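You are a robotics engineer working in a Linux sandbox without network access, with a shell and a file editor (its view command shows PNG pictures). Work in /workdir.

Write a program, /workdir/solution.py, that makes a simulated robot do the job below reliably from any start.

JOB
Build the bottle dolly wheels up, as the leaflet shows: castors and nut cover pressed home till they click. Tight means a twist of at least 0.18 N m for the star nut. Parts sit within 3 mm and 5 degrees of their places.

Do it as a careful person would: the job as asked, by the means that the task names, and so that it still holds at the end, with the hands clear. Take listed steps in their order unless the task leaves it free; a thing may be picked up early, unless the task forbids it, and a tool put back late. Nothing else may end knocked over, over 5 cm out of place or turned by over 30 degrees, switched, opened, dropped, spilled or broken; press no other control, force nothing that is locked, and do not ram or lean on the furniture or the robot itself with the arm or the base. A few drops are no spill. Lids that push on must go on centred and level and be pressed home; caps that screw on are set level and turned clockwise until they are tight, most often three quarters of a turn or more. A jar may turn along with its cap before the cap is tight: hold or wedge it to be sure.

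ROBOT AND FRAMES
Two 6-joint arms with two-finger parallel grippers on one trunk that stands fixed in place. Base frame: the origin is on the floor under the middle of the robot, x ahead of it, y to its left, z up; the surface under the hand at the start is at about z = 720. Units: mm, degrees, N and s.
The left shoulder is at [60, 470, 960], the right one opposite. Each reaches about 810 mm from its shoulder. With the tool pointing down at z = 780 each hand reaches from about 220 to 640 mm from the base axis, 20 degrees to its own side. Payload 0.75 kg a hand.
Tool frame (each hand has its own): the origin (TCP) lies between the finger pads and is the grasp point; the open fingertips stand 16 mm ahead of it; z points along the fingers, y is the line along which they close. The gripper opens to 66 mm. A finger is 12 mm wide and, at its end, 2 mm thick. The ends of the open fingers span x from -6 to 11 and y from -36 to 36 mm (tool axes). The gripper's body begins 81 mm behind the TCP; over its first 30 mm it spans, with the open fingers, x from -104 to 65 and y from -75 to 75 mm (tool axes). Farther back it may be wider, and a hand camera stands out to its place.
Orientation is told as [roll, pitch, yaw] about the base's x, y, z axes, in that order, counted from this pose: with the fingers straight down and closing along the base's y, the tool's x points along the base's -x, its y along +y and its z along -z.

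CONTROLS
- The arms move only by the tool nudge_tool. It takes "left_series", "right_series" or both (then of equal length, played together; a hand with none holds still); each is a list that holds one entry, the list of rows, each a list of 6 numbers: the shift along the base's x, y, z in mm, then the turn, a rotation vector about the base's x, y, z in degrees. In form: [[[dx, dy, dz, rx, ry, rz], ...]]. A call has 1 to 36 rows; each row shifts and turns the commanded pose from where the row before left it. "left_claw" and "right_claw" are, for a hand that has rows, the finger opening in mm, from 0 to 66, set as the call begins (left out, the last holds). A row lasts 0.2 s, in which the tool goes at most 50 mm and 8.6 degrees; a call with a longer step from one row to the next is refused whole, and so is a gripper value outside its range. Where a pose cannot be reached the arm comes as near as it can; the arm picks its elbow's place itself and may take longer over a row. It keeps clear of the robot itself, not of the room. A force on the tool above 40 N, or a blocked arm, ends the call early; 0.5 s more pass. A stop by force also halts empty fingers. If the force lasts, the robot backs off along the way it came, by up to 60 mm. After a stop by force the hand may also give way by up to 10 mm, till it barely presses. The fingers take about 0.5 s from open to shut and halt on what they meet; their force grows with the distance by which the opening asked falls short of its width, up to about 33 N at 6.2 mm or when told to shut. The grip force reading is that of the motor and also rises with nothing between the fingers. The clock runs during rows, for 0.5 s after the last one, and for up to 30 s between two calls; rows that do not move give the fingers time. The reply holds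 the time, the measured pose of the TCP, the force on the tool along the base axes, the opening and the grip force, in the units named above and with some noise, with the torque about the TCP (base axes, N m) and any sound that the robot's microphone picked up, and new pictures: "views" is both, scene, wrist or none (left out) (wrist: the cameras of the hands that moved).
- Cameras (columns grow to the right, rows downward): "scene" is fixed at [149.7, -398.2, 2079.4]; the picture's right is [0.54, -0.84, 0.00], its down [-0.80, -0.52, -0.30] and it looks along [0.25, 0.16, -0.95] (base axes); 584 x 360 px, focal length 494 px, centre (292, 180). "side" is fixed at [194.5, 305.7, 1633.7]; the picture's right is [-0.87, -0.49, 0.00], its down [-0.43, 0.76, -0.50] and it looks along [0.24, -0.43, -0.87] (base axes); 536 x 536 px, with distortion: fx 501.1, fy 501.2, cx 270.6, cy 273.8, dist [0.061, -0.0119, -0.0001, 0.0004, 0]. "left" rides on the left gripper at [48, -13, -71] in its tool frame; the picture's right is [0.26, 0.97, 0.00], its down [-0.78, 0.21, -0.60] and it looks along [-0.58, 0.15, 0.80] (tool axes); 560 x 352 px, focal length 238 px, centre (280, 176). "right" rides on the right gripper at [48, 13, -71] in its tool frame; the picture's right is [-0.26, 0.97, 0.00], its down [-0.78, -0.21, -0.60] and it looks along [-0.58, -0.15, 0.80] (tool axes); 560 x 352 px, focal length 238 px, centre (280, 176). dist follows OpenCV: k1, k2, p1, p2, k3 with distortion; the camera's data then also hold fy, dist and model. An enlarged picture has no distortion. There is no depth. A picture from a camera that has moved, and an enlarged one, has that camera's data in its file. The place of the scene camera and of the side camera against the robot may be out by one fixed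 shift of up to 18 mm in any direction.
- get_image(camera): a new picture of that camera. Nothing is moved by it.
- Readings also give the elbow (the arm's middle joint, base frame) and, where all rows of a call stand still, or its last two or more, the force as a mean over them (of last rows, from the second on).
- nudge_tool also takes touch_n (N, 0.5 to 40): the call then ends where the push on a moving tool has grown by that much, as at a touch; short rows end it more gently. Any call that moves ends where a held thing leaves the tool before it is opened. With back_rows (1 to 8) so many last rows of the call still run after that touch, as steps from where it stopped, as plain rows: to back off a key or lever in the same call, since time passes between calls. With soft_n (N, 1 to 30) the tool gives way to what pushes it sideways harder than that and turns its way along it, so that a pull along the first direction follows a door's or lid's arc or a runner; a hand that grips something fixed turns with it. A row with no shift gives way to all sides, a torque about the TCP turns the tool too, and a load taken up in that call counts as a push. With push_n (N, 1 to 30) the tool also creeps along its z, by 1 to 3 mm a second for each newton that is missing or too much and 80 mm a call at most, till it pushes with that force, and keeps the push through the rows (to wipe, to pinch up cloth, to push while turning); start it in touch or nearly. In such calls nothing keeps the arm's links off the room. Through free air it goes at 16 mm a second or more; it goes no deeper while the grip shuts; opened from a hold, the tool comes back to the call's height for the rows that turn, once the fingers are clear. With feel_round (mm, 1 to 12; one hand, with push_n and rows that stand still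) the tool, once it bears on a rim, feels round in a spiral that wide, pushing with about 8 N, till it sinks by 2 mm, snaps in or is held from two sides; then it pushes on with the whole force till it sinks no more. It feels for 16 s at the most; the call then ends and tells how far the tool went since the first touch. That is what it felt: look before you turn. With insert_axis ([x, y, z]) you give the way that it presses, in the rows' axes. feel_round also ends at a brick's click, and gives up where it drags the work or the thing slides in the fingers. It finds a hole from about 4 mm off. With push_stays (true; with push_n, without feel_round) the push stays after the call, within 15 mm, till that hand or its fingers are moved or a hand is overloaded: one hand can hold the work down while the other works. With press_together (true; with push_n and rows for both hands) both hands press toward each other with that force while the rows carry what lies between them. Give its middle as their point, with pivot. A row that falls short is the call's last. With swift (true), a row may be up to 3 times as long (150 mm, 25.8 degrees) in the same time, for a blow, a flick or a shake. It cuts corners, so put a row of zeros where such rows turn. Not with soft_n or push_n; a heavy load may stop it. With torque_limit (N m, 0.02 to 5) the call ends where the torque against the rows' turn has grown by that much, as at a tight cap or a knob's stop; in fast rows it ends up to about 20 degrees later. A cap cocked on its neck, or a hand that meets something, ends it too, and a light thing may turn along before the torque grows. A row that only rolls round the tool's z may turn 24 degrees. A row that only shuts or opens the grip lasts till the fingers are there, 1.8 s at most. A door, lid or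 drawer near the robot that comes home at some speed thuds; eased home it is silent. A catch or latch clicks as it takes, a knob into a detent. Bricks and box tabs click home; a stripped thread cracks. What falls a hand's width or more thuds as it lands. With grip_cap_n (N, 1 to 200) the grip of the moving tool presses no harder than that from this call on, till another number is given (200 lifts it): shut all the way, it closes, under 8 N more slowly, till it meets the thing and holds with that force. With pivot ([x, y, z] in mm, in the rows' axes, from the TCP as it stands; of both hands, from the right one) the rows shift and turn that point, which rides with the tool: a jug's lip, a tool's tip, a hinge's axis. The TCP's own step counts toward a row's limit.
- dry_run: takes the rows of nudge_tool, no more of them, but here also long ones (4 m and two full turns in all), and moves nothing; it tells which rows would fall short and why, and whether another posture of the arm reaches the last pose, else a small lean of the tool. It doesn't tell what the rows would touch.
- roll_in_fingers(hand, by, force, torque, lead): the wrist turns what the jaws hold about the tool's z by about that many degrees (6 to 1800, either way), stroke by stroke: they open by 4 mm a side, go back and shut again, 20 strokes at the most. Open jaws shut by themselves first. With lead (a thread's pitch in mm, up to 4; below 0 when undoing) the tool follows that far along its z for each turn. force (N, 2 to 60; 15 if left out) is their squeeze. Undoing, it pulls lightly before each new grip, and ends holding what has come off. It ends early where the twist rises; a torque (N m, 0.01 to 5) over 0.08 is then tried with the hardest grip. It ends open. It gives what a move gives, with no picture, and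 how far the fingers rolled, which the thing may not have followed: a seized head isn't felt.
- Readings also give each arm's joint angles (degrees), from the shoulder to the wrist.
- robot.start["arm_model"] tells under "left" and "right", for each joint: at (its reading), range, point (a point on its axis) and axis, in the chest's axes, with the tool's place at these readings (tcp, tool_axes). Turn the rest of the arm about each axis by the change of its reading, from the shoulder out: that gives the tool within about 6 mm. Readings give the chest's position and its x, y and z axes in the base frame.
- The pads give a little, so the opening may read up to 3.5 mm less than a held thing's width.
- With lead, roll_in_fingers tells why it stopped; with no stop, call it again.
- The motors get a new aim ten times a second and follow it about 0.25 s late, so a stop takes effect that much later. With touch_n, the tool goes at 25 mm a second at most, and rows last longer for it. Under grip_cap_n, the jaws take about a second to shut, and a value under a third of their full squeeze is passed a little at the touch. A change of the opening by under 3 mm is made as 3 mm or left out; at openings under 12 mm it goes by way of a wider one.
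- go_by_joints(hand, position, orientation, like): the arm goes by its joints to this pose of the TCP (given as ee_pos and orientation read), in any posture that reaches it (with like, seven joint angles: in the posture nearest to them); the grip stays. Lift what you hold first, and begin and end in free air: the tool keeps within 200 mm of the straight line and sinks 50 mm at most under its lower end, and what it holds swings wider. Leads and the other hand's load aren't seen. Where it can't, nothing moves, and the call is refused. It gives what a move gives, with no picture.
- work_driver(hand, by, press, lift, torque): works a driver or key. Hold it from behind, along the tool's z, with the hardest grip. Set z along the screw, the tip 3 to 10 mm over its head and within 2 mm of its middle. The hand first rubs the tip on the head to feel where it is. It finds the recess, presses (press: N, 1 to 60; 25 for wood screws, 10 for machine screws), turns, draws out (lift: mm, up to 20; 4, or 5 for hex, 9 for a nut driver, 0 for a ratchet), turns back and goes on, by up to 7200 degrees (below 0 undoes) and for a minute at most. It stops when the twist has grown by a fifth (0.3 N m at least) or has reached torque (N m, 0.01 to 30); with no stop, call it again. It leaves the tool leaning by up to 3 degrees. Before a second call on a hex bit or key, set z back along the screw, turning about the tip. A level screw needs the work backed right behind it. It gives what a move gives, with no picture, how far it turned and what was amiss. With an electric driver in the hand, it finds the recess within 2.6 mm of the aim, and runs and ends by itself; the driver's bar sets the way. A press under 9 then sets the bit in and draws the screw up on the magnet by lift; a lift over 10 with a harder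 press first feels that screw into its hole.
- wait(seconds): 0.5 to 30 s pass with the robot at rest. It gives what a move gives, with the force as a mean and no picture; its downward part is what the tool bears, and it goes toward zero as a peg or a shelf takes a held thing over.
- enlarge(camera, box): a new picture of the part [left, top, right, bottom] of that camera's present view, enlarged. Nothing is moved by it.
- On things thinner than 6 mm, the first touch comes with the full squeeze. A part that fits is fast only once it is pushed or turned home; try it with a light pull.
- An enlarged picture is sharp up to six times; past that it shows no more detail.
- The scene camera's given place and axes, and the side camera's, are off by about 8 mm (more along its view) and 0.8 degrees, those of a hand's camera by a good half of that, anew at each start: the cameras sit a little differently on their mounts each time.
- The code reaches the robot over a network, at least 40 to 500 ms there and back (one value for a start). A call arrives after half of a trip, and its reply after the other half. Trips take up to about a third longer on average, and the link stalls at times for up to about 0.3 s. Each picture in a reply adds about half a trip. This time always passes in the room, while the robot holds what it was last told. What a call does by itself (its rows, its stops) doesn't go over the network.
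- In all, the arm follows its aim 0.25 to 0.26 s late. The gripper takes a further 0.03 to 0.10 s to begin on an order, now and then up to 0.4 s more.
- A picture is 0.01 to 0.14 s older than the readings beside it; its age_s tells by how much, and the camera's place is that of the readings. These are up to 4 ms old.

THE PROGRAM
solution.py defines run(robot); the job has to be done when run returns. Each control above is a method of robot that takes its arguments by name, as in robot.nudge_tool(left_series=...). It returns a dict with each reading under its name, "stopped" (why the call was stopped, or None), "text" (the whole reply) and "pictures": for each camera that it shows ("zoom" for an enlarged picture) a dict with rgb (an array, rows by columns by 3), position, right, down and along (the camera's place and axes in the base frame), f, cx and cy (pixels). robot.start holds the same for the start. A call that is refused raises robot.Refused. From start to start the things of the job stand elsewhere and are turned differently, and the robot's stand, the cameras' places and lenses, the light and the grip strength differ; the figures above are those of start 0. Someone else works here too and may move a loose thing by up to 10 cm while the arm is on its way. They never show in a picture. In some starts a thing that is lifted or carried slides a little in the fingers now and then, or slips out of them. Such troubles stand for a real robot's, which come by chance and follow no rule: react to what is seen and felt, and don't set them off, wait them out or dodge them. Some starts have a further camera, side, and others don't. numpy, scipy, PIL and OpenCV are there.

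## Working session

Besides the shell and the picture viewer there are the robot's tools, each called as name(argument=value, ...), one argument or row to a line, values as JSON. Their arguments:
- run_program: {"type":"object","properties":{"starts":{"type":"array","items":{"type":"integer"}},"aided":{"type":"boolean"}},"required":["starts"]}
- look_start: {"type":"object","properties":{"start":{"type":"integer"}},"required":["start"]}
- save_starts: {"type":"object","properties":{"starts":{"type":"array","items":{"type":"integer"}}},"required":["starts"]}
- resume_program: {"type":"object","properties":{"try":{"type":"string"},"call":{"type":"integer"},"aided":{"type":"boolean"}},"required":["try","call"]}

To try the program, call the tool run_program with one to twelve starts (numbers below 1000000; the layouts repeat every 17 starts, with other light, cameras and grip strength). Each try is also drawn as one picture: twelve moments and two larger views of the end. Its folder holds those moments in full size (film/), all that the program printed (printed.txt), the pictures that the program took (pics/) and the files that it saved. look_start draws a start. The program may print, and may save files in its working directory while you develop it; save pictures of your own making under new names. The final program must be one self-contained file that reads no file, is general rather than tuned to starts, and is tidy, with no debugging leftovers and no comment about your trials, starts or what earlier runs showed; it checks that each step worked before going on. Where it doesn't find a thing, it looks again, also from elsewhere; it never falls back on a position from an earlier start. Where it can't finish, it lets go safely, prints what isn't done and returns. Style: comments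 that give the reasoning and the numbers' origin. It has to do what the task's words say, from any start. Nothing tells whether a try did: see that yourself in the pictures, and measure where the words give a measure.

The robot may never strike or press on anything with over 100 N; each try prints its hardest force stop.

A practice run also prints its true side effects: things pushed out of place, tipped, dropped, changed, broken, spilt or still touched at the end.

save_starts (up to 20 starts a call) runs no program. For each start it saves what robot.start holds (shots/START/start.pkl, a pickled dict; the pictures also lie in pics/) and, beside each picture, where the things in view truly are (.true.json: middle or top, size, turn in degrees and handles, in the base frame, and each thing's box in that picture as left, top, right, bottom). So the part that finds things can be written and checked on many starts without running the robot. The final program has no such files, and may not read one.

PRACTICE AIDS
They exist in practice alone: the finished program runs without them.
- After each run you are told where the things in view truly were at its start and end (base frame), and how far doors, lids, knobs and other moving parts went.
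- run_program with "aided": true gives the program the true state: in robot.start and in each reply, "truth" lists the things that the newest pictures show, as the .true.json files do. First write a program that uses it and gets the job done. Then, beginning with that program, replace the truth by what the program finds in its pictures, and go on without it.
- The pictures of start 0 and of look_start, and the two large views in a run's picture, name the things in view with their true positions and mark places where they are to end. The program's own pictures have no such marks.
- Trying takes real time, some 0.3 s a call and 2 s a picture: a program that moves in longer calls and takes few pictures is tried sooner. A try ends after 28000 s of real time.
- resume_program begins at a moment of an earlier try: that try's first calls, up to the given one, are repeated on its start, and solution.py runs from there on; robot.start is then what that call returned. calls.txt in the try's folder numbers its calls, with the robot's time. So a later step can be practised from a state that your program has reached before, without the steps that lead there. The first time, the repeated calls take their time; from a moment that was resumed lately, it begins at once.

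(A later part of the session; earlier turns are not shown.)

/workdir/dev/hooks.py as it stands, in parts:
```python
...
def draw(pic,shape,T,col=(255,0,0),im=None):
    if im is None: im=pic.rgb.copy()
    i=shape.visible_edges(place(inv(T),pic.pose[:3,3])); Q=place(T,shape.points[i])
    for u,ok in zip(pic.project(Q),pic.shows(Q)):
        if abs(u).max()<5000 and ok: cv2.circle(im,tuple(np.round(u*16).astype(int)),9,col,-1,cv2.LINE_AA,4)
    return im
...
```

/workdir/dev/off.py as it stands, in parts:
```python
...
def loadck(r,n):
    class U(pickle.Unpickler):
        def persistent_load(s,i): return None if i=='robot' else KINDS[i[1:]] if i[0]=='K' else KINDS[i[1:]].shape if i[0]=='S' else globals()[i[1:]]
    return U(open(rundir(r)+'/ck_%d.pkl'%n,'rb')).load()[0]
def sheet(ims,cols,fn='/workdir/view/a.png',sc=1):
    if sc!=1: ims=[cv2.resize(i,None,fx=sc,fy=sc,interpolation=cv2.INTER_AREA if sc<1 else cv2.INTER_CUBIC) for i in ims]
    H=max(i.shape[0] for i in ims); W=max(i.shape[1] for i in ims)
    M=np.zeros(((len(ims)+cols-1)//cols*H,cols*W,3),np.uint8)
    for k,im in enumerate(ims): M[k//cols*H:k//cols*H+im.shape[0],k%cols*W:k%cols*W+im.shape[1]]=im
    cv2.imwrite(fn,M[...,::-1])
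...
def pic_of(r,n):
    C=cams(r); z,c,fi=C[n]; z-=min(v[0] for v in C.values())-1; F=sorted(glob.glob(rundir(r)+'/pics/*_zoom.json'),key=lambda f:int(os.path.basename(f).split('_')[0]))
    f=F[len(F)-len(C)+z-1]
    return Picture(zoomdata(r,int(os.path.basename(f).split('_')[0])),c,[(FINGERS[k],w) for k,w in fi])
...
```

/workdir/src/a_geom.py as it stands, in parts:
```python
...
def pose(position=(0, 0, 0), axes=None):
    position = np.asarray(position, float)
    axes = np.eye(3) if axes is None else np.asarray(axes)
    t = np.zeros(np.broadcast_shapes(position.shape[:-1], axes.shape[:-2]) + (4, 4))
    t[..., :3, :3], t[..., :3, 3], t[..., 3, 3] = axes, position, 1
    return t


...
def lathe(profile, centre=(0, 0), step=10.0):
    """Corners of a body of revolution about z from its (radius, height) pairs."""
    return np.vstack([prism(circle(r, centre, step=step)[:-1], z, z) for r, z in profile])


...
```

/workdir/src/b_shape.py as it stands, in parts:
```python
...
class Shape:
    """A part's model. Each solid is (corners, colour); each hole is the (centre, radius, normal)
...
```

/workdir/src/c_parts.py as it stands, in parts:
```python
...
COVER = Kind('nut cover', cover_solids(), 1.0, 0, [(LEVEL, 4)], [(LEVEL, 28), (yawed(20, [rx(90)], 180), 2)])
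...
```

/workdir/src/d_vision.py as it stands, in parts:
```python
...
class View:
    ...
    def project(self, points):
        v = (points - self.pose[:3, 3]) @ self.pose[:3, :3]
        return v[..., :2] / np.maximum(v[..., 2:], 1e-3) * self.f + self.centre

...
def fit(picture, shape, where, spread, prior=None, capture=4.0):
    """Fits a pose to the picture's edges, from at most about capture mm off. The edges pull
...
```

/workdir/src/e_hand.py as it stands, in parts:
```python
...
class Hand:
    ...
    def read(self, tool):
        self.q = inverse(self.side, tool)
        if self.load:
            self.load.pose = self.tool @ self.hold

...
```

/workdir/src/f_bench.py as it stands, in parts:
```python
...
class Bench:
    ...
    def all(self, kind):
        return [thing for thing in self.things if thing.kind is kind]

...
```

```bash
cd /workdir; cat src/k_job.py dev/hooks.py dev/m7.py dev/m3.py dev/off.py dev/lg.sh dev/build.py dev/sub.py dev/fits.py
```

```text
# ---------------------------------------------------------------------------------------------
# The job, in the leaflet's order. Each step starts from whatever state it finds, so that it can
# simply be called again after a setback.
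# ---------------------------------------------------------------------------------------------

PARTS = {ARM: 5, PLATE: 1, NUT: 1, COVER: 1, CASTOR: 5}
PITCH = 2.5  # of the stud's thread, as measured
TIGHT = 0.27  # N m: half as much again as the task asks, for the error of the reading


class Job(Builder):
    def __init__(self, robot):
        super().__init__(robot)
        # An arm enters between the hub's wedges, whose tops are 21.4 above the slot's floor.
        self.seats = [Seat(ARM, self.hub, pose(axes=rz(72 * k)) @ pose([ARM_RADIUS, 0, 0]), 21.4, (-46.2, 0, 5.2))
                      for k in range(5)]
        self.seats += [Seat(PLATE, self.hub, pose(DECK * UP), 24),
                       Seat(NUT, self.hub, pose((DECK + 15) * UP), 9, shallow=True)]
        self.vacated = []  # places in the tray that arms have left

    def free(self, kind):
        return [seat for seat in self.seats if seat.kind is kind and not seat.part]

    def take_stock(self, near=()):
        """Finds whatever is not yet known, or has been lost near these squares."""
        self.search(RACK, 1, [(430, -380, 170)])
        self.search(TRAY, 1, [(430, 230, 170)])
        rack, tray = self.all(RACK)[0], self.all(TRAY)[0]
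        for kind, count in PARTS.items():
            if kind is CASTOR:  # fallen castors have rolled round the block
                likely = [(*place(rack.pose, (x, y, 0))[:2], 115) for x in (160, -60) for y in (110, -110)]
            else:
                likely = [(*(tray if kind is ARM else rack).centre[:2], 140)]
            self.search(kind, count - len(self.mounted(kind)), list(near) or likely)
        # The leaflet stands behind the castor tray and whatever lay beyond it.
        if not near:
            far = max(place(inv(rack.pose) @ t.pose, t.shape.hull)[:, 0].max() for t in [rack] + self.all(CASTOR))
            self.wall, self.floor = rack.pose @ pose([far + 12, 60, 0]), TABLE

    def find_again(self, thing):
        """Finds a thing that was dropped or moved. Someone else moves a thing by 10 cm at the most."""
        near = [(*thing.centre[:2], 130)]
        if thing is self.dolly:
            others = [t for t in self.things if t is not thing]
            self.things = list(others)
            try:
                self.search(thing.kind, 1, near)
                thing.pose = thing.kind.nearest_twin(self.things[-1].pose, thing.pose)
            finally:
                self.things = others + [thing]
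            return
        hand = min((h for h in (self.left, self.right) if not h.load), key=lambda h: np.linalg.norm(h.tool[:3, 3] - thing.centre))
        for seat in self.free(thing.kind):  # it may have fallen onto its seat
            if np.linalg.norm(self.misfit(thing, seat)[:2]) < 12:
                thing.pose = self.target(seat, thing.pose)
                if self.inspect(hand, thing, thorough=True):
                    return
        self.things.remove(thing)
        self.take_stock(near)

    def site_hub(self):
        hand, hub, spot = self.right, self.dolly, self.best_spot()
        if not hand.load and np.linalg.norm(spot - hub.pose[:3, 3]) < 12:
            return
        targets = [pose(spot, rz(heading(hub.pose[:3, 0]) + turn)) for turn in range(-60, 61, 15)]
        if not hand.load:
            self.park(self.left)
            if self.grasp(hand, [hub], BY_STUD, targets) is None:
                raise Setback('the hub is out of reach')
            self.lift(hand, 25)
        self.put_down(hand, min(targets, key=lambda target: hand.strain(target @ inv(hand.hold))))
        if not self.inspect(hand, hub):
            raise Lost(hub)

    def bearing(self, hand, seat):
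        """How far round the dolly a seat is from facing a hand's shoulder."""
        centre = self.dolly.pose[:3, 3]
        return wrap(heading(self.target(seat)[:3, 3] - centre) - heading(SHOULDERS[hand.side] - centre))

    def effort(self, hand, seat, grips):
        """How strained a hand is at a seat, with its load or else with the best of these grips."""
        tools = inv(hand.hold)[None] if hand.load else grips.tools
        if seat.kind.repeats != 1:
            tools = (pose(axes=rz(np.arange(0, 360, 30)))[:, None] @ tools).reshape(-1, 4, 4)
        ends = self.target(seat) @ tools
        lean = angle_between(ends[:, :3, 2], -UP)
        return np.min(hand.strain(ends) + hand.strain(shifted(ends, 50 * UP)) + (0 if hand.load else (lean / 20) ** 2))

    def swing_dolly(self, turn):
        """Takes the dolly by an arm, slides it to its best spot and turns it by up to this much."""
        dolly = self.dolly
        grips = Grips(30, 44, [(arm.pose @ tool, cost) for arm in self.mounted(ARM)
                               for tool, cost in zip(BY_WAIST.tools, BY_WAIST.costs)])
        for share in (1, 0.6, 0.3):
            goal = pose(self.best_spot(), rz(share * np.clip(turn, -80, 80)) @ dolly.pose[:3, :3])
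            choices = [(self.choose(hand, dolly, grips, [goal]), hand) for hand in (self.left, self.right) if not hand.load]
            for _, hand in sorted((c for c in choices if c[0]), key=lambda c: c[0][0]):
                self.park(self.other(hand))
                if self.grasp(hand, [dolly], grips, [goal]) is not None:
                    hand.load = None
                    self.slide(hand, goal)
                    self.let_go(hand)
                    if not self.inspect(hand, dolly):
                        raise Lost(dolly)
                    return
        raise Setback('the dolly cannot be turned')

    def offer(self, hand, kind, grips):
        """The free seat that a hand can best fill; the dolly is moved if there is none."""
        for seat in self.free(kind):
            if any(self.engaged(thing, seat) for thing in self.all(kind)):
                return seat
        for _ in range(5):
            seat = min(self.free(kind), key=lambda s: (self.effort(hand, s, grips), abs(self.bearing(hand, s))))
            if self.effort(hand, seat, grips) < 2:
                return seat
            if self.mounted(ARM):
                self.swing_dolly(-self.bearing(hand, seat) * (kind.repeats == 1))
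            else:
                self.site_hub()
        raise Setback(f'no seat for the {kind.name} is in reach')

    def fetch(self, hand, seat, grips, things=None):
        """Gets a part for a seat into the fingers, and returns whether there was a grip for any.
        One that is part way onto its seat is taken where it is."""
        if not hand.load:
            self.park(self.other(hand))
            things = [t for t in self.all(seat.kind) if self.engaged(t, seat)] or things or self.all(seat.kind)
            turns = (0,) if seat.kind.repeats == 1 else range(0, 360, 30)
            if self.grasp(hand, things, grips, [self.target(seat) @ pose(axes=rz(turn)) for turn in turns]) is None:
                return False
            if not self.engaged(hand.load, seat):
                self.vacated += [hand.load.pose] * (seat.kind is ARM)
                self.lift(hand)
        return True

    def bring_nearer(self, hand):
        """Moves an arm that is too far off for a proper grip to a place that another has left."""
        if not hand.load:
            places = [p for p in self.vacated if self.vacant(ARM.shape, p)]
            self.relay = self.grasp(hand, self.all(ARM), ANYHOW, places[:2]) if places else None
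            if self.relay is None:
                raise Setback('no arm is in reach')
            self.lift(hand)
        self.put_down(hand, self.relay)

    def lay_arm(self):
        """Lays an arm on its peg, and with it turns the hub so that the next slot is in reach."""
        hand = self.left
        if hand.load and hand.grips is ANYHOW:
            self.bring_nearer(hand)
        seat = self.offer(hand, ARM, BY_SIDES)
        if not self.fetch(hand, seat, BY_SIDES):
            self.bring_nearer(hand)
            if not self.fetch(hand, seat, BY_SIDES):
                raise Setback('no arm can be gripped by its sides')
        arm = hand.load
        self.insert(hand, seat, self.target(seat), short=1.5)
        self.lower(hand, seat)
        turns = [self.bearing(hand, other) for other in self.free(ARM) if other is not seat]
        turn = min(turns, key=abs) if turns else 0
        self.slide(hand, pose(self.best_spot(), rz(np.clip(turn, -36, 36) - turn) @ self.dolly.pose[:3, :3]))
        self.let_go(hand)
        self.confirm(hand, arm, seat)
        self.seats.append(Seat(CASTOR, seat.part, pose([SOCKET_X, 0, DECK - STEM]), STEM))

    def lay_plate(self):
        hand = self.right
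        seat = self.offer(hand, PLATE, BY_BOSS)
        if not self.fetch(hand, seat, BY_BOSS):
            raise Setback('the clamp plate cannot be gripped')
        plate = hand.load
        self.insert(hand, seat, self.handiest(hand, seat))
        self.lower(hand, seat)
        self.let_go(hand)
        self.confirm(hand, plate, seat)

    def twist(self, hand, seat, span, push):
        """Turns the held nut clockwise by up to span, and returns whether it got tight. The hand
        bears down, so that friction holds the dolly; that gives some 0.5 N m before the dolly turns
        along, and so spares the thread. A nut that runs free reads up to 0.15 N m, the wrist's friction."""
        axis, tool, angle, torques = self.target(seat)[:3, 3], hand.tool, 0, [0.15]
        while angle < span:
            excess = torques[-1] - min(np.median(torques), 0.2)
            angles = np.linspace(angle, min(angle + (12 if excess > 0.12 else 40), span), 6)
            path = [shifted(turned(tool, -a * UP, axis), -PITCH * a / 360 * UP) for a in angles]
            hand.check(hand.press(path, push + 8 * (excess > 0.12), pace=20))
            angle, torques = angles[-1], torques + [hand.moment[2]]
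            if min(torques[-2:]) - min(np.median(torques), 0.2) > TIGHT:
                return True
        return False

    def screw_nut(self):
        hand, (nut,) = self.right, self.all(NUT)
        seat = self.offer(hand, NUT, UPRIGHT)
        if not self.engaged(nut, seat):
            # A nut that lay near the robot is held aslant. Its thread is only started that way.
            self.fetch(hand, seat, BY_FLANGE)
            self.insert(hand, seat, self.handiest(hand, seat, -140))
            self.twist(hand, seat, 60, 9)
        for _ in range(7):  # it takes three turns, and the wrist makes nearly one at a time
            if hand.load:
                self.let_go(hand, 25)
            rolls = hand.joints(nut.pose @ UPRIGHT.tools)[:, 5]
            wound_back = Grips(UPRIGHT.girth, UPRIGHT.opening, zip(UPRIGHT.tools, np.abs(rolls + 155) / 20))
            if self.grasp(hand, [nut], wound_back) is None:
                raise Setback('the star nut cannot be gripped')
            self.measure_hold(hand)
            if not self.sight(hand, seat) or np.linalg.norm(self.misfit(nut, seat)[:2]) > 4:
                raise Setback('the star nut is not on the stud')
            if self.twist(hand, seat, 160 - hand.q[5], 16):
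                self.let_go(hand)
                self.confirm(hand, nut, seat)
                self.seats.append(Seat(COVER, seat.part, pose(14.5 * UP), 6.5, shallow=True))
                return
        raise Setback('the star nut does not get tight')

    def handiest(self, hand, seat, roll=0):
        """A round seat's pose, turned so that the wrist is nearest to a roll."""
        targets = self.target(seat) @ pose(axes=rz(np.arange(0, 360, 5)))
        tools = targets @ inv(hand.hold)
        return targets[np.argmin(hand.strain(tools) + np.abs(hand.joints(tools)[:, 5] - roll) / 100)]

    def persist(self, step, *arguments):
        """Tries a step till it works, finding again whatever gets lost on the way."""
        lost = []
        for attempts_left in range(5, -1, -1):
            try:
                while lost:
                    self.find_again(lost[-1])
                    lost.pop()
                return step(*arguments)
            except Setback as setback:
                if not attempts_left:
                    raise
                if isinstance(setback, Lost) and setback.thing not in lost:
                    lost.append(setback.thing)


# ======================= dev hooks =======================
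import pickle,time,os,sys
np.set_printoptions(linewidth=200,suppress=True,precision=2)
_LOG=open('dev.log','w'); _S=dict(n=0,t=0,pic=0,truth=None,keep=[])
def L(*a): print('[%d %.0f]'%(_S['n'],_S['t']),*a,file=_LOG,flush=True)
_print=print
def P(*a): _print(*a); L(*a)
class Spy:
    def __init__(s,robot): s._r=robot; s.start=robot.start; s.Refused=robot.Refused
    def __getattr__(s,name):
        f=getattr(s._r,name)
        def g(**kw):
            r=f(**kw); _S['n']+=1; _S['t']=r.get('t',_S['t']); _S['last']=r
            _S['z']=_S.get('z',0)+(name=='enlarge')
            for l in r.get('text','').split('\n'):
                if name not in('enlarge','get_image') and not l.startswith(('left','right','t:','chest')) and l.strip(): L('TEXT',l[:200])
            if name not in('enlarge','get_image'):
                side='left' if 'left_series' in kw or kw.get('hand')=='left' else 'right'
                extra={k:v for k,v in kw.items() if not k.endswith('series')}
                rows=np.array(kw.get(side+'_series',[[[0]*6]])[0])
                L('  ',name[:5],side[0],len(rows),rows.sum(0).round(1),extra or '','->',r.get(side+'_ee_pos'),'F',r.get(side+'_wrist_force'),'M',r.get(side+'_moment'),'w',r.get(side+'_grip_width'),r.get('stopped') or '')
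            return r
        return g
def draw(pic,shape,T,col=(255,0,0),im=None):
    if im is None: im=pic.rgb.copy()
    i=shape.visible_edges(place(inv(T),pic.pose[:3,3])); Q=place(T,shape.points[i])
    for u,ok in zip(pic.project(Q),pic.shows(Q)):
        if abs(u).max()<5000 and ok: cv2.circle(im,tuple(np.round(u*16).astype(int)),9,col,-1,cv2.LINE_AA,4)
    return im
def shot(pic,shape,s,tag):
    os.makedirs('fits',exist_ok=True); _S['pic']+=1
    im=draw(pic,shape,s.pose); txt='%d %s e%.2f c%.2f s%.2f'%(_S['n'],tag,s.edges,s.colour,s.seen)
    cv2.putText(im,txt,(4,22),0,0.75,(0,0,0),4);cv2.putText(im,txt,(4,22),0,0.75,(255,255,0),2)
    cv2.imwrite('fits/%03d_%s.jpg'%(_S['pic'],tag.replace(' ','_')),im[...,::-1])
    L('fit#%d'%_S['pic'],tag,'e%.2f c%.2f s%.2f'%(s.edges,s.colour,s.seen),place(s.pose,shape.centre).round(1),'yaw %.1f tilt %.1f'%(heading(s.pose[:3,0]),angle_between(s.pose[:3,2],UP)),'px/mm %.1f'%pic.scale(place(s.pose,shape.centre)))
KINDS={k.name:k for k in list(globals().values()) if isinstance(k,Kind)}
def _name(shape): return next((k.name.split()[-1] for k in KINDS.values() if k.shape is shape),'dolly')
_ex=Lookout.examine
def _examine(self,picture,shape,*a,**k):
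    s=_ex(self,picture,shape,*a,**k); shot(picture,shape,s,_name(shape)); return s
Lookout.examine=_examine
_pi=Picture.__init__
def _pinit(self,data,camera,blockers=()):
    _pi(self,data,camera,blockers); self.call=_S['n']
    with open('cams.pkl','ab') as f: pickle.dump((_S['n'],_S.get('z',0),camera,[(FINGERS.index(s),w) for s,w in blockers if s in FINGERS]),f)
Picture.__init__=_pinit
_ca=Calibration.add
def _cadd(self,*a):
    _ca(self,*a)
    if len(self.reads)>=9: L('cal',self.guess,'sd',np.sqrt(np.diag(self.covariance)),'misfit %.2f'%self.misfit)
Calibration.add=_cadd
class _Pk(pickle.Pickler):
    def persistent_id(s,o):
        if isinstance(o,Spy): return 'robot'
        if isinstance(o,Kind) and o.name in KINDS: return 'K'+o.name
        if isinstance(o,Shape): return next(('S'+k.name for k in KINDS.values() if k.shape is o),None)
        if isinstance(o,type) and o.__name__ in globals() and globals()[o.__name__] is o and o.__module__==Spy.__module__: return 'C'+o.__name__
def checkpoint(job,tag):
    with open('ck_%d.pkl'%_S['n'],'wb') as f: _Pk(f).dump((job,{k:_S[k] for k in('n','t','pic')}))
    L('CHECKPOINT',tag,_S['n'])
def restore(robot,path):
    class U(pickle.Unpickler):
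        def persistent_load(s,i): return robot if i=='robot' else KINDS[i[1:]] if i[0]=='K' else KINDS[i[1:]].shape if i[0]=='S' else globals()[i[1:]]
    job,st=U(open(path,'rb')).load(); _S.update(st)
    for s in job.seats:
        if not hasattr(s,'entered'): s.entered,s.slack=(s.mouth+1,1.7) if s.kind is NUT else (s.mouth-4.2,4)
    if not hasattr(job.right,'bias'):
        for m in job.members: m.pose=pose([*m.pose[:2,3],27*(m.kind is PLATE)],rz(heading(m.pose[:3,0])))
        job.rebuild() if len(job.members)>1 else None
    for h in(job.left,job.right):
        if not hasattr(h,'bias'):
            d=h.given_mount[:3,3]-LENSES[h.side]; h.bias=camera_pose(h.lens)[:3,:3]@h.given_mount[:3,:3].T@d
            h.given_mount=shifted(h.given_mount,-d); h.mount=shifted(h.mount,-d)
            if h.load: h.hold=shifted(h.hold,-d)
        if h.side+'_ee_pos' in robot.start: h.take(robot.start)
    return job
def truth(robot):
    return robot.get_image(camera='scene').get('truth') or []
_tk=Builder.track
def _track(self,hand,seat):
    global fit
    f=fit
    def g(view,shape,*a,**k):
        s=f(view,shape,*a,**k); shot(view,shape,s,'t_'+_name(shape)); return s
    fit=g
    try: r=_tk(self,hand,seat)
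    finally: fit=f
    if hand.load and hand.load.kind is seat.kind: L('mis',self.misfit(hand.load,seat))
    return r
Builder.track=_track
def tr(robot,*names):
    for t in truth(robot):
        if any(n in t['name'] for n in names): L('TRUE',*[v for k,v in t.items() if k not in('box','size')])
_se=Builder.seated
def _seated(self,thing,seat):
    r=_se(self,thing,seat); L('SEATED',thing.kind.name,r,offset(thing.pose,self.target(seat,thing.pose),thing.shape.centre)); return r
Builder.seated=_seated
_en=Builder.enter
def _enter(self,hand,seat,target,aside):
    l=self.lift; got=[]
    def lf(*a): got.append(self.misfit(hand.load,seat)); l(*a)
    self.lift=lf
    try: r=_en(self,hand,seat,target,aside)
    finally: del self.lift
    L('ENTER',seat.kind.name,aside,r,got[0] if got else self.misfit(hand.load,seat)); return r
Builder.enter=_enter
_si=Setback.__init__
def _sinit(self,*a): _si(self,*a); L('SETBACK',*a)
Setback.__init__=_sinit
def trace(cls,*names):
    for n in names:
        def w(f,n=n):
            def g(self,*a,**k):
                L('>',n,*[x.side if isinstance(x,Hand) else x.kind.name for x in a if isinstance(x,(Hand,Thing,Seat))]); r=f(self,*a,**k)
                if isinstance(r,(bool,np.bool_)): L('<',n,r)
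                return r
            return g
        setattr(cls,n,w(getattr(cls,n)))
trace(Job,'grasp','take_aim','slide','let_go','put_down','confirm','find_again','swing_dolly','bring_nearer')
_st=Hand.line_up
def _settle(self,tool,way,d,point=(0,0,0),*a,**k):
    r=_st(self,tool,way,d,point,*a,**k); L('lined up',offset(tool,self.tool,np.array(point,float)),'step',r); return r
Hand.line_up=_settle
_sh=Hand.shift
def _shift(self,*a,**k):
    t=self.tool; r=_sh(self,*a,**k); L('shifted',offset(self.tool,t,np.zeros(3))); return r
Hand.shift=_shift
def step(b,f,*a):
    t0=time.time(); c0=time.process_time(); b.persist(f,*a); L('STEP',f.__name__,'%.0fs cpu %.0fs'%(time.time()-t0,time.process_time()-c0)); checkpoint(b,f.__name__)

def run(robot):
    robot=Spy(robot); b=restore(robot,'/workdir/runs/024_start6/ck_502.pkl'); h=b.right
    try:
        step(b,b.screw_nut); tr(robot,'star','hub')
        seat=b.offer(h,COVER,BY_RIM); step(b,b.fetch,h,seat,BY_RIM); cover=h.load
        b.insert(h,seat,b.handiest(h,seat)); tr(robot,'cover','hub'); checkpoint(b,'in')
        for push in (8,12,16,20,24,28,32,36,40,44):
            h.press([shifted(b.target(seat,cover.pose),b.misfit(cover,seat)[2]*UP)@inv(h.hold)],push); L(push,b.misfit(cover,seat))
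            if 'click' in h.text: break
        b.measure_hold(h); b.track(h,seat); tr(robot,'cover','hub')
        b.let_go(h); b.confirm(h,cover,seat); tr(robot,'cover','hub'); checkpoint(b,'cover')
    except Setback as e: P('gave up',e)

def run(robot):
    robot=Spy(robot); b=Job(robot)
    try:
        step(b,b.calibrate,b.right); step(b,b.take_stock); step(b,b.site_hub); step(b,b.calibrate,b.left)
        while b.free(ARM): step(b,b.lay_arm)
        step(b,b.lay_plate)
    except Setback as e: P('gave up',e)
import os,sys,glob,json
_cwd=os.getcwd(); os.chdir('/tmp')
exec(''.join(open(f).read() for f in sorted(glob.glob('/workdir/src/*.py')))+open('/workdir/dev/hooks.py').read())
os.chdir(_cwd)
def rundir(r): return sorted(glob.glob('/workdir/runs/%s*'%r))[-1]
def zoomdata(r,n):
    d=json.load(open(rundir(r)+'/pics/%03d_zoom.json'%n)); d['rgb']=cv2.imread(rundir(r)+'/pics/%03d_zoom.png'%n)[...,::-1].copy(); return d
def loadck(r,n):
    class U(pickle.Unpickler):
        def persistent_load(s,i): return None if i=='robot' else KINDS[i[1:]] if i[0]=='K' else KINDS[i[1:]].shape if i[0]=='S' else globals()[i[1:]]
    return U(open(rundir(r)+'/ck_%d.pkl'%n,'rb')).load()[0]
def sheet(ims,cols,fn='/workdir/view/a.png',sc=1):
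    if sc!=1: ims=[cv2.resize(i,None,fx=sc,fy=sc,interpolation=cv2.INTER_AREA if sc<1 else cv2.INTER_CUBIC) for i in ims]
    H=max(i.shape[0] for i in ims); W=max(i.shape[1] for i in ims)
    M=np.zeros(((len(ims)+cols-1)//cols*H,cols*W,3),np.uint8)
    for k,im in enumerate(ims): M[k//cols*H:k//cols*H+im.shape[0],k%cols*W:k%cols*W+im.shape[1]]=im
    cv2.imwrite(fn,M[...,::-1])
def cams(r):
    out={}
    with open(rundir(r)+'/cams.pkl','rb') as f:
        while True:
            try: n,z,c,fi=pickle.load(f); out[n]=(z,c,fi)
            except EOFError: return out
def pic_of(r,n):
    C=cams(r); z,c,fi=C[n]; z-=min(v[0] for v in C.values())-1; F=sorted(glob.glob(rundir(r)+'/pics/*_zoom.json'),key=lambda f:int(os.path.basename(f).split('_')[0]))
    f=F[len(F)-len(C)+z-1]
    return Picture(zoomdata(r,int(os.path.basename(f).split('_')[0])),c,[(FINGERS[k],w) for k,w in fi])
def wire(pic,shape,T,im,col=(0,255,0)):
    for u in pic.project(place(T,shape.points[shape.visible_edges(place(inv(T),pic.pose[:3,3]))])):
        if abs(u).max()<5000: cv2.circle(im,tuple(np.round(u*16).astype(int)),12,col,-1,cv2.LINE_AA,4)
    return im
#!/bin/bash
# lg.sh RUNPREFIX FROM TO [exclude-regex]
d=$(ls -d /workdir/runs/$1* | tail -1)
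awk -F'[][ ]' -v a=${2:-0} -v b=${3:-99999} '$2>=a && $2<=b' $d/dev.log | sed 's/  */ /g; s/ px\/mm.*//; s/^\[\([0-9]*\) [0-9]*\]/\1/; s/nudge \(. [0-9]*\) \[[^]]*\]/\1/' | grep -Ev "${4:-shifted|t_hub|^[0-9]* . 7 }" | cut -c1-${W:-130}
import sys,glob
src=''.join(open(f).read() for f in sorted(glob.glob('/workdir/src/*.py')))
for f in sys.argv[1:]: src+=open(f if '/' in f else f'/workdir/dev/{f}.py').read()
open('/workdir/solution.py','w').write(src); compile(src,'solution.py','exec'); print(src.count('\n'),'lines')
def sub(f,a,b,n=1):
    f='/workdir/src/'+[x for x in __import__('os').listdir('/workdir/src') if x.startswith(f)][0] if '/' not in f else f
    s=open(f).read(); assert s.count(a)==n,(f,a,s.count(a)); open(f,'w').write(s.replace(a,b))
def between(f,a,b,new):
    f='/workdir/src/'+[x for x in __import__('os').listdir('/workdir/src') if x.startswith(f)][0] if '/' not in f else f
    s=open(f).read(); i=s.index(a); j=s.index(b,i) if b else len(s); open(f,'w').write(s[:i]+new+s[j:])
import sys,glob,cv2,numpy as np
run=sorted(glob.glob('/workdir/runs/%s*'%sys.argv[1]))[-1]; F=sorted(glob.glob(run+'/fits/*.jpg'))
want=eval(sys.argv[2]) if len(sys.argv)>2 else None
F=[f for f in F if want is None or (want in f if isinstance(want,str) else int(f.split('/')[-1].split('_')[0]) in want)]
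cols=int(sys.argv[3]) if len(sys.argv)>3 else 6; W=min(1700//cols,840); H=W*352//560
M=np.zeros(((len(F)+cols-1)//cols*H,cols*W,3),np.uint8)
for k,f in enumerate(F): M[k//cols*H:k//cols*H+H,k%cols*W:k%cols*W+W]=cv2.resize(cv2.imread(f),(W,H),interpolation=cv2.INTER_AREA if W<560 else cv2.INTER_CUBIC)
cv2.imwrite('/workdir/view/a.png',M); print(run,len(F))
```

```bash
cd /workdir; cat dev/t12.py; ls runs | tail -20; dev/lg.sh 033 615 640
```

```text
exec(open('/workdir/dev/off.py').read())
b=loadck('033_start6',623); p=pic_of('033_start6',622); c=b.all(COVER)[0]; print(c.pose, b.all(RACK)[0].pose[:3,3],b.all(NUT))
ims=[p.rgb.copy(),draw(p,c.shape,c.pose)]
for z in (724,726):
    T=pose([*c.pose[:2,3],z]); s=fit(p,c.shape,T,(5,5,.01,.01,.01,1)); print(s.edges,s.pose[:3,3]); ims.append(draw(p,c.shape,s.pose))
u=p.project(c.centre).astype(int); sheet([i[max(u[1]-105,0):u[1]+105,max(u[0]-105,0):u[0]+105] for i in ims],4,sc=2)
020_start6
021_start6
022_start6
023_start6
024_start1
024_start6
025_start10
025_start11
025_start12
025_start3
025_start8
025_start9
026_start6
027_start6
028_start6
029_start6
030_start6
031_start6
032_start6
033_start6
615 r 6 -> [402.2, -72.0, 779.1] F [-4.8, -5.7, -3.7] M [0.04, -0.03, -0.06] w 43.7 
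616 r 1 {'right_claw': 60.0} -> [403.2, -71.0, 779.8] F [-4.5, -3.4, -0.2] M [0.01, 0.03, -0.11] w 59.7 
617 > confirm right star nut star nut
618 fit#284 nut e0.66 c0.95 s1.00 [401.4 -76.2 773.5] yaw -114.4 tilt 0.3
619 fit#285 t_dolly e0.71 c0.99 s0.35 [394.3 -85.3 745.9] yaw -125.6 tilt 0.0
619 SEATED star nut True [0.58 0.04 0.54 0.08 0.31 0. ]
619 STEP screw_nut 654s cpu 7s
619 CHECKPOINT screw_nut 619
620 TRUE dolly hub [403.0, -75.0, 746.0] -144.0 0 [720.0, 771.0]
620 TRUE star nut [403.0, -75.0, 772.0] 95.0 0 [762.0, 783.0]
620 > grasp right
621 r 16 {'right_claw': 66.0} -> [337.2, -397.8, 793.6] F [-0.4, 0.5, 0.9] M [-0.02, 0.03, 0.02] w 65.6 
622 fit#287 cover e0.87 c0.93 s0.69 [ 303.6 -412.8 725.1] yaw -0.2 tilt 3.4
623 STEP fetch 9s cpu 2s
623 CHECKPOINT fetch 623
```

```bash
cd /workdir; cat > dev/t12.py <<'E'
exec(open('/workdir/dev/off.py').read())
b=loadck('033_start6',623); p=pic_of('033_start6',622); c=b.all(COVER)[0]
ims=[p.rgb.copy()]
for prof in ([(14,0),(14,10.5)],[(14,0),(14,9),(13,10.5)],[(14,0),(13,10.5)],[(14,0),(14,8.5),(12.5,10.5)],[(13.5,0),(13.5,10.5)],[(14,0),(14,9.5),(13.3,10.5)],[(14,0),(14,9),(13.3,9.8)]):
    sh=Shape([(lathe(prof),'yellow')],[],1.0)
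    T=pose([*c.pose[:2,3],724]); s=fit(p,sh,T,(5,5,3,.01,.01,1)); print(prof,s.edges,s.pose[:3,3]); ims.append(draw(p,sh,s.pose))
u=p.project(c.centre).astype(int); sheet([i[max(u[1]-105,0):u[1]+105,max(u[0]-105,0):u[0]+105] for i in ims],4,sc=2)
print(p.pose[:3,3])
E
python3 dev/t12.py; python3 - <<'E'
import json,glob
for f in sorted(glob.glob('/workdir/shots/6/pics/*scene*.true.json'))[:1]:
    for t in json.load(open(f)) if isinstance(json.load(open(f)),list) else json.load(open(f)).get('things',[]):
        print(t)
E
```

```text
[(14, 0), (14, 10.5)] 0.8403941126814541 [ 303.78 -412.43  721.24]
[(14, 0), (14, 9), (13, 10.5)] 0.716122958892833 [ 304.09 -411.57  725.67]
[(14, 0), (13, 10.5)] 0.816407738722778 [ 304.16 -411.35  728.75]
[(14, 0), (14, 8.5), (12.5, 10.5)] 0.6067963426226511 [ 303.86 -412.28  723.75]
[(13.5, 0), (13.5, 10.5)] 0.8329213178429834 [ 304.15 -411.52  726.45]
[(14, 0), (14, 9.5), (13.3, 10.5)] 0.7542099417040826 [ 303.95 -412.06  723.7 ]
[(14, 0), (14, 9), (13.3, 9.8)] 0.7112399637756935 [ 303.9  -412.14  723.9 ]
[ 314.82 -386.16  880.98]
{'name': 'dolly hub', 'centre': [393.0, -65.0, 745.0], 'size': [124.0, 124.0, 51.0], 'yaw': 80.0, 'tilt': 0, 'foot_top_z': [720.0, 771.0], 'box': [283, 167, 334, 218]}
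{'name': 'dolly arm', 'centre': [250.0, 179.0, 736.0], 'size': [128.0, 30.0, 27.0], 'yaw': -76.0, 'tilt': 3, 'foot_top_z': [719.0, 752.0], 'box': [363, 93, 412, 128]}
{'name': 'dolly arm', 'centre': [304.0, 193.0, 736.0], 'size': [128.0, 30.0, 27.0], 'yaw': -76.0, 'tilt': 3, 'foot_top_z': [719.0, 752.0], 'box': [374, 111, 424, 147]}
{'name': 'dolly arm', 'centre': [359.0, 207.0, 736.0], 'size': [128.0, 30.0, 27.0], 'yaw': -76.0, 'tilt': 3, 'foot_top_z': [719.0, 752.0], 'box': [386, 131, 437, 166]}
{'name': 'dolly arm', 'centre': [413.0, 220.0, 736.0], 'size': [128.0, 30.0, 27.0], 'yaw': -76.0, 'tilt': 3, 'foot_top_z': [719.0, 752.0], 'box': [398, 150, 449, 185]}
{'name': 'dolly arm', 'centre': [467.0, 234.0, 736.0], 'size': [128.0, 30.0, 27.0], 'yaw': -76.0, 'tilt': 3, 'foot_top_z': [719.0, 752.0], 'box': [411, 169, 462, 205]}
{'name': 'clamp plate', 'centre': [277.0, -301.0, 731.0], 'size': [104.0, 104.0, 15.0], 'yaw': -48.0, 'tilt': 0, 'foot_top_z': [724.0, 739.0], 'box': [183, 154, 225, 195]}
{'name': 'star nut', 'centre': [238.0, -412.0, 734.0], 'size': [46.0, 46.0, 21.0], 'yaw': -90.0, 'tilt': 0, 'foot_top_z': [724.0, 745.0], 'box': [147, 162, 167, 181]}
{'name': 'nut cover', 'centre': [308.0, -412.0, 729.0], 'size': [28.0, 28.0, 11.0], 'yaw': -90.0, 'tilt': 0, 'foot_top_z': [724.0, 735.0], 'box': [157, 192, 170, 204]}
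{'name': 'castor', 'centre': [385.0, -290.0, 755.0], 'size': [31.0, 28.0, 59.0], 'yaw': 0.0, 'tilt': 0, 'foot_top_z': [726.0, 785.0], 'box': [209, 207, 224, 222]}
{'name': 'castor', 'centre': [385.0, -352.0, 755.0], 'size': [31.0, 28.0, 59.0], 'yaw': 0.0, 'tilt': 0, 'foot_top_z': [726.0, 785.0], 'box': [183, 214, 199, 229]}
{'name': 'castor', 'centre': [519.0, -270.0, 741.0], 'size': [31.0, 28.0, 59.0], 'yaw': 50.0, 'tilt': 75, 'foot_top_z': [717.0, 764.0], 'box': [231, 257, 254, 280]}
{'name': 'castor', 'centre': [521.0, -376.0, 738.0], 'size': [31.0, 28.0, 59.0], 'yaw': -36.0, 'tilt': 86, 'foot_top_z': [716.0, 760.0], 'box': [186, 271, 206, 292]}
{'name': 'castor', 'centre': [455.0, -383.0, 755.0], 'size': [31.0, 28.0, 59.0], 'yaw': 0.0, 'tilt': 0, 'foot_top_z': [726.0, 785.0], 'box': [177, 246, 193, 262]}
{'name': 'second castor wheel', 'centre': [393.0, -352.0, 778.0], 'moves': 'turns', 'axis': [0.0, -1.0, 0.0], 'pivot': [393.0, -352.0, 778.0], 'now': -0.0, 'shut_open': [0.0, 360.0], 'box': [184, 215, 197, 233]}
{'name': 'first castor wheel', 'centre': [393.0, -290.0, 778.0], 'moves': 'turns', 'axis': [0.0, -1.0, 0.0], 'pivot': [393.0, -290.0, 778.0], 'now': 0.0, 'shut_open': [0.0, 360.0], 'box': [210, 208, 222, 226]}
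```

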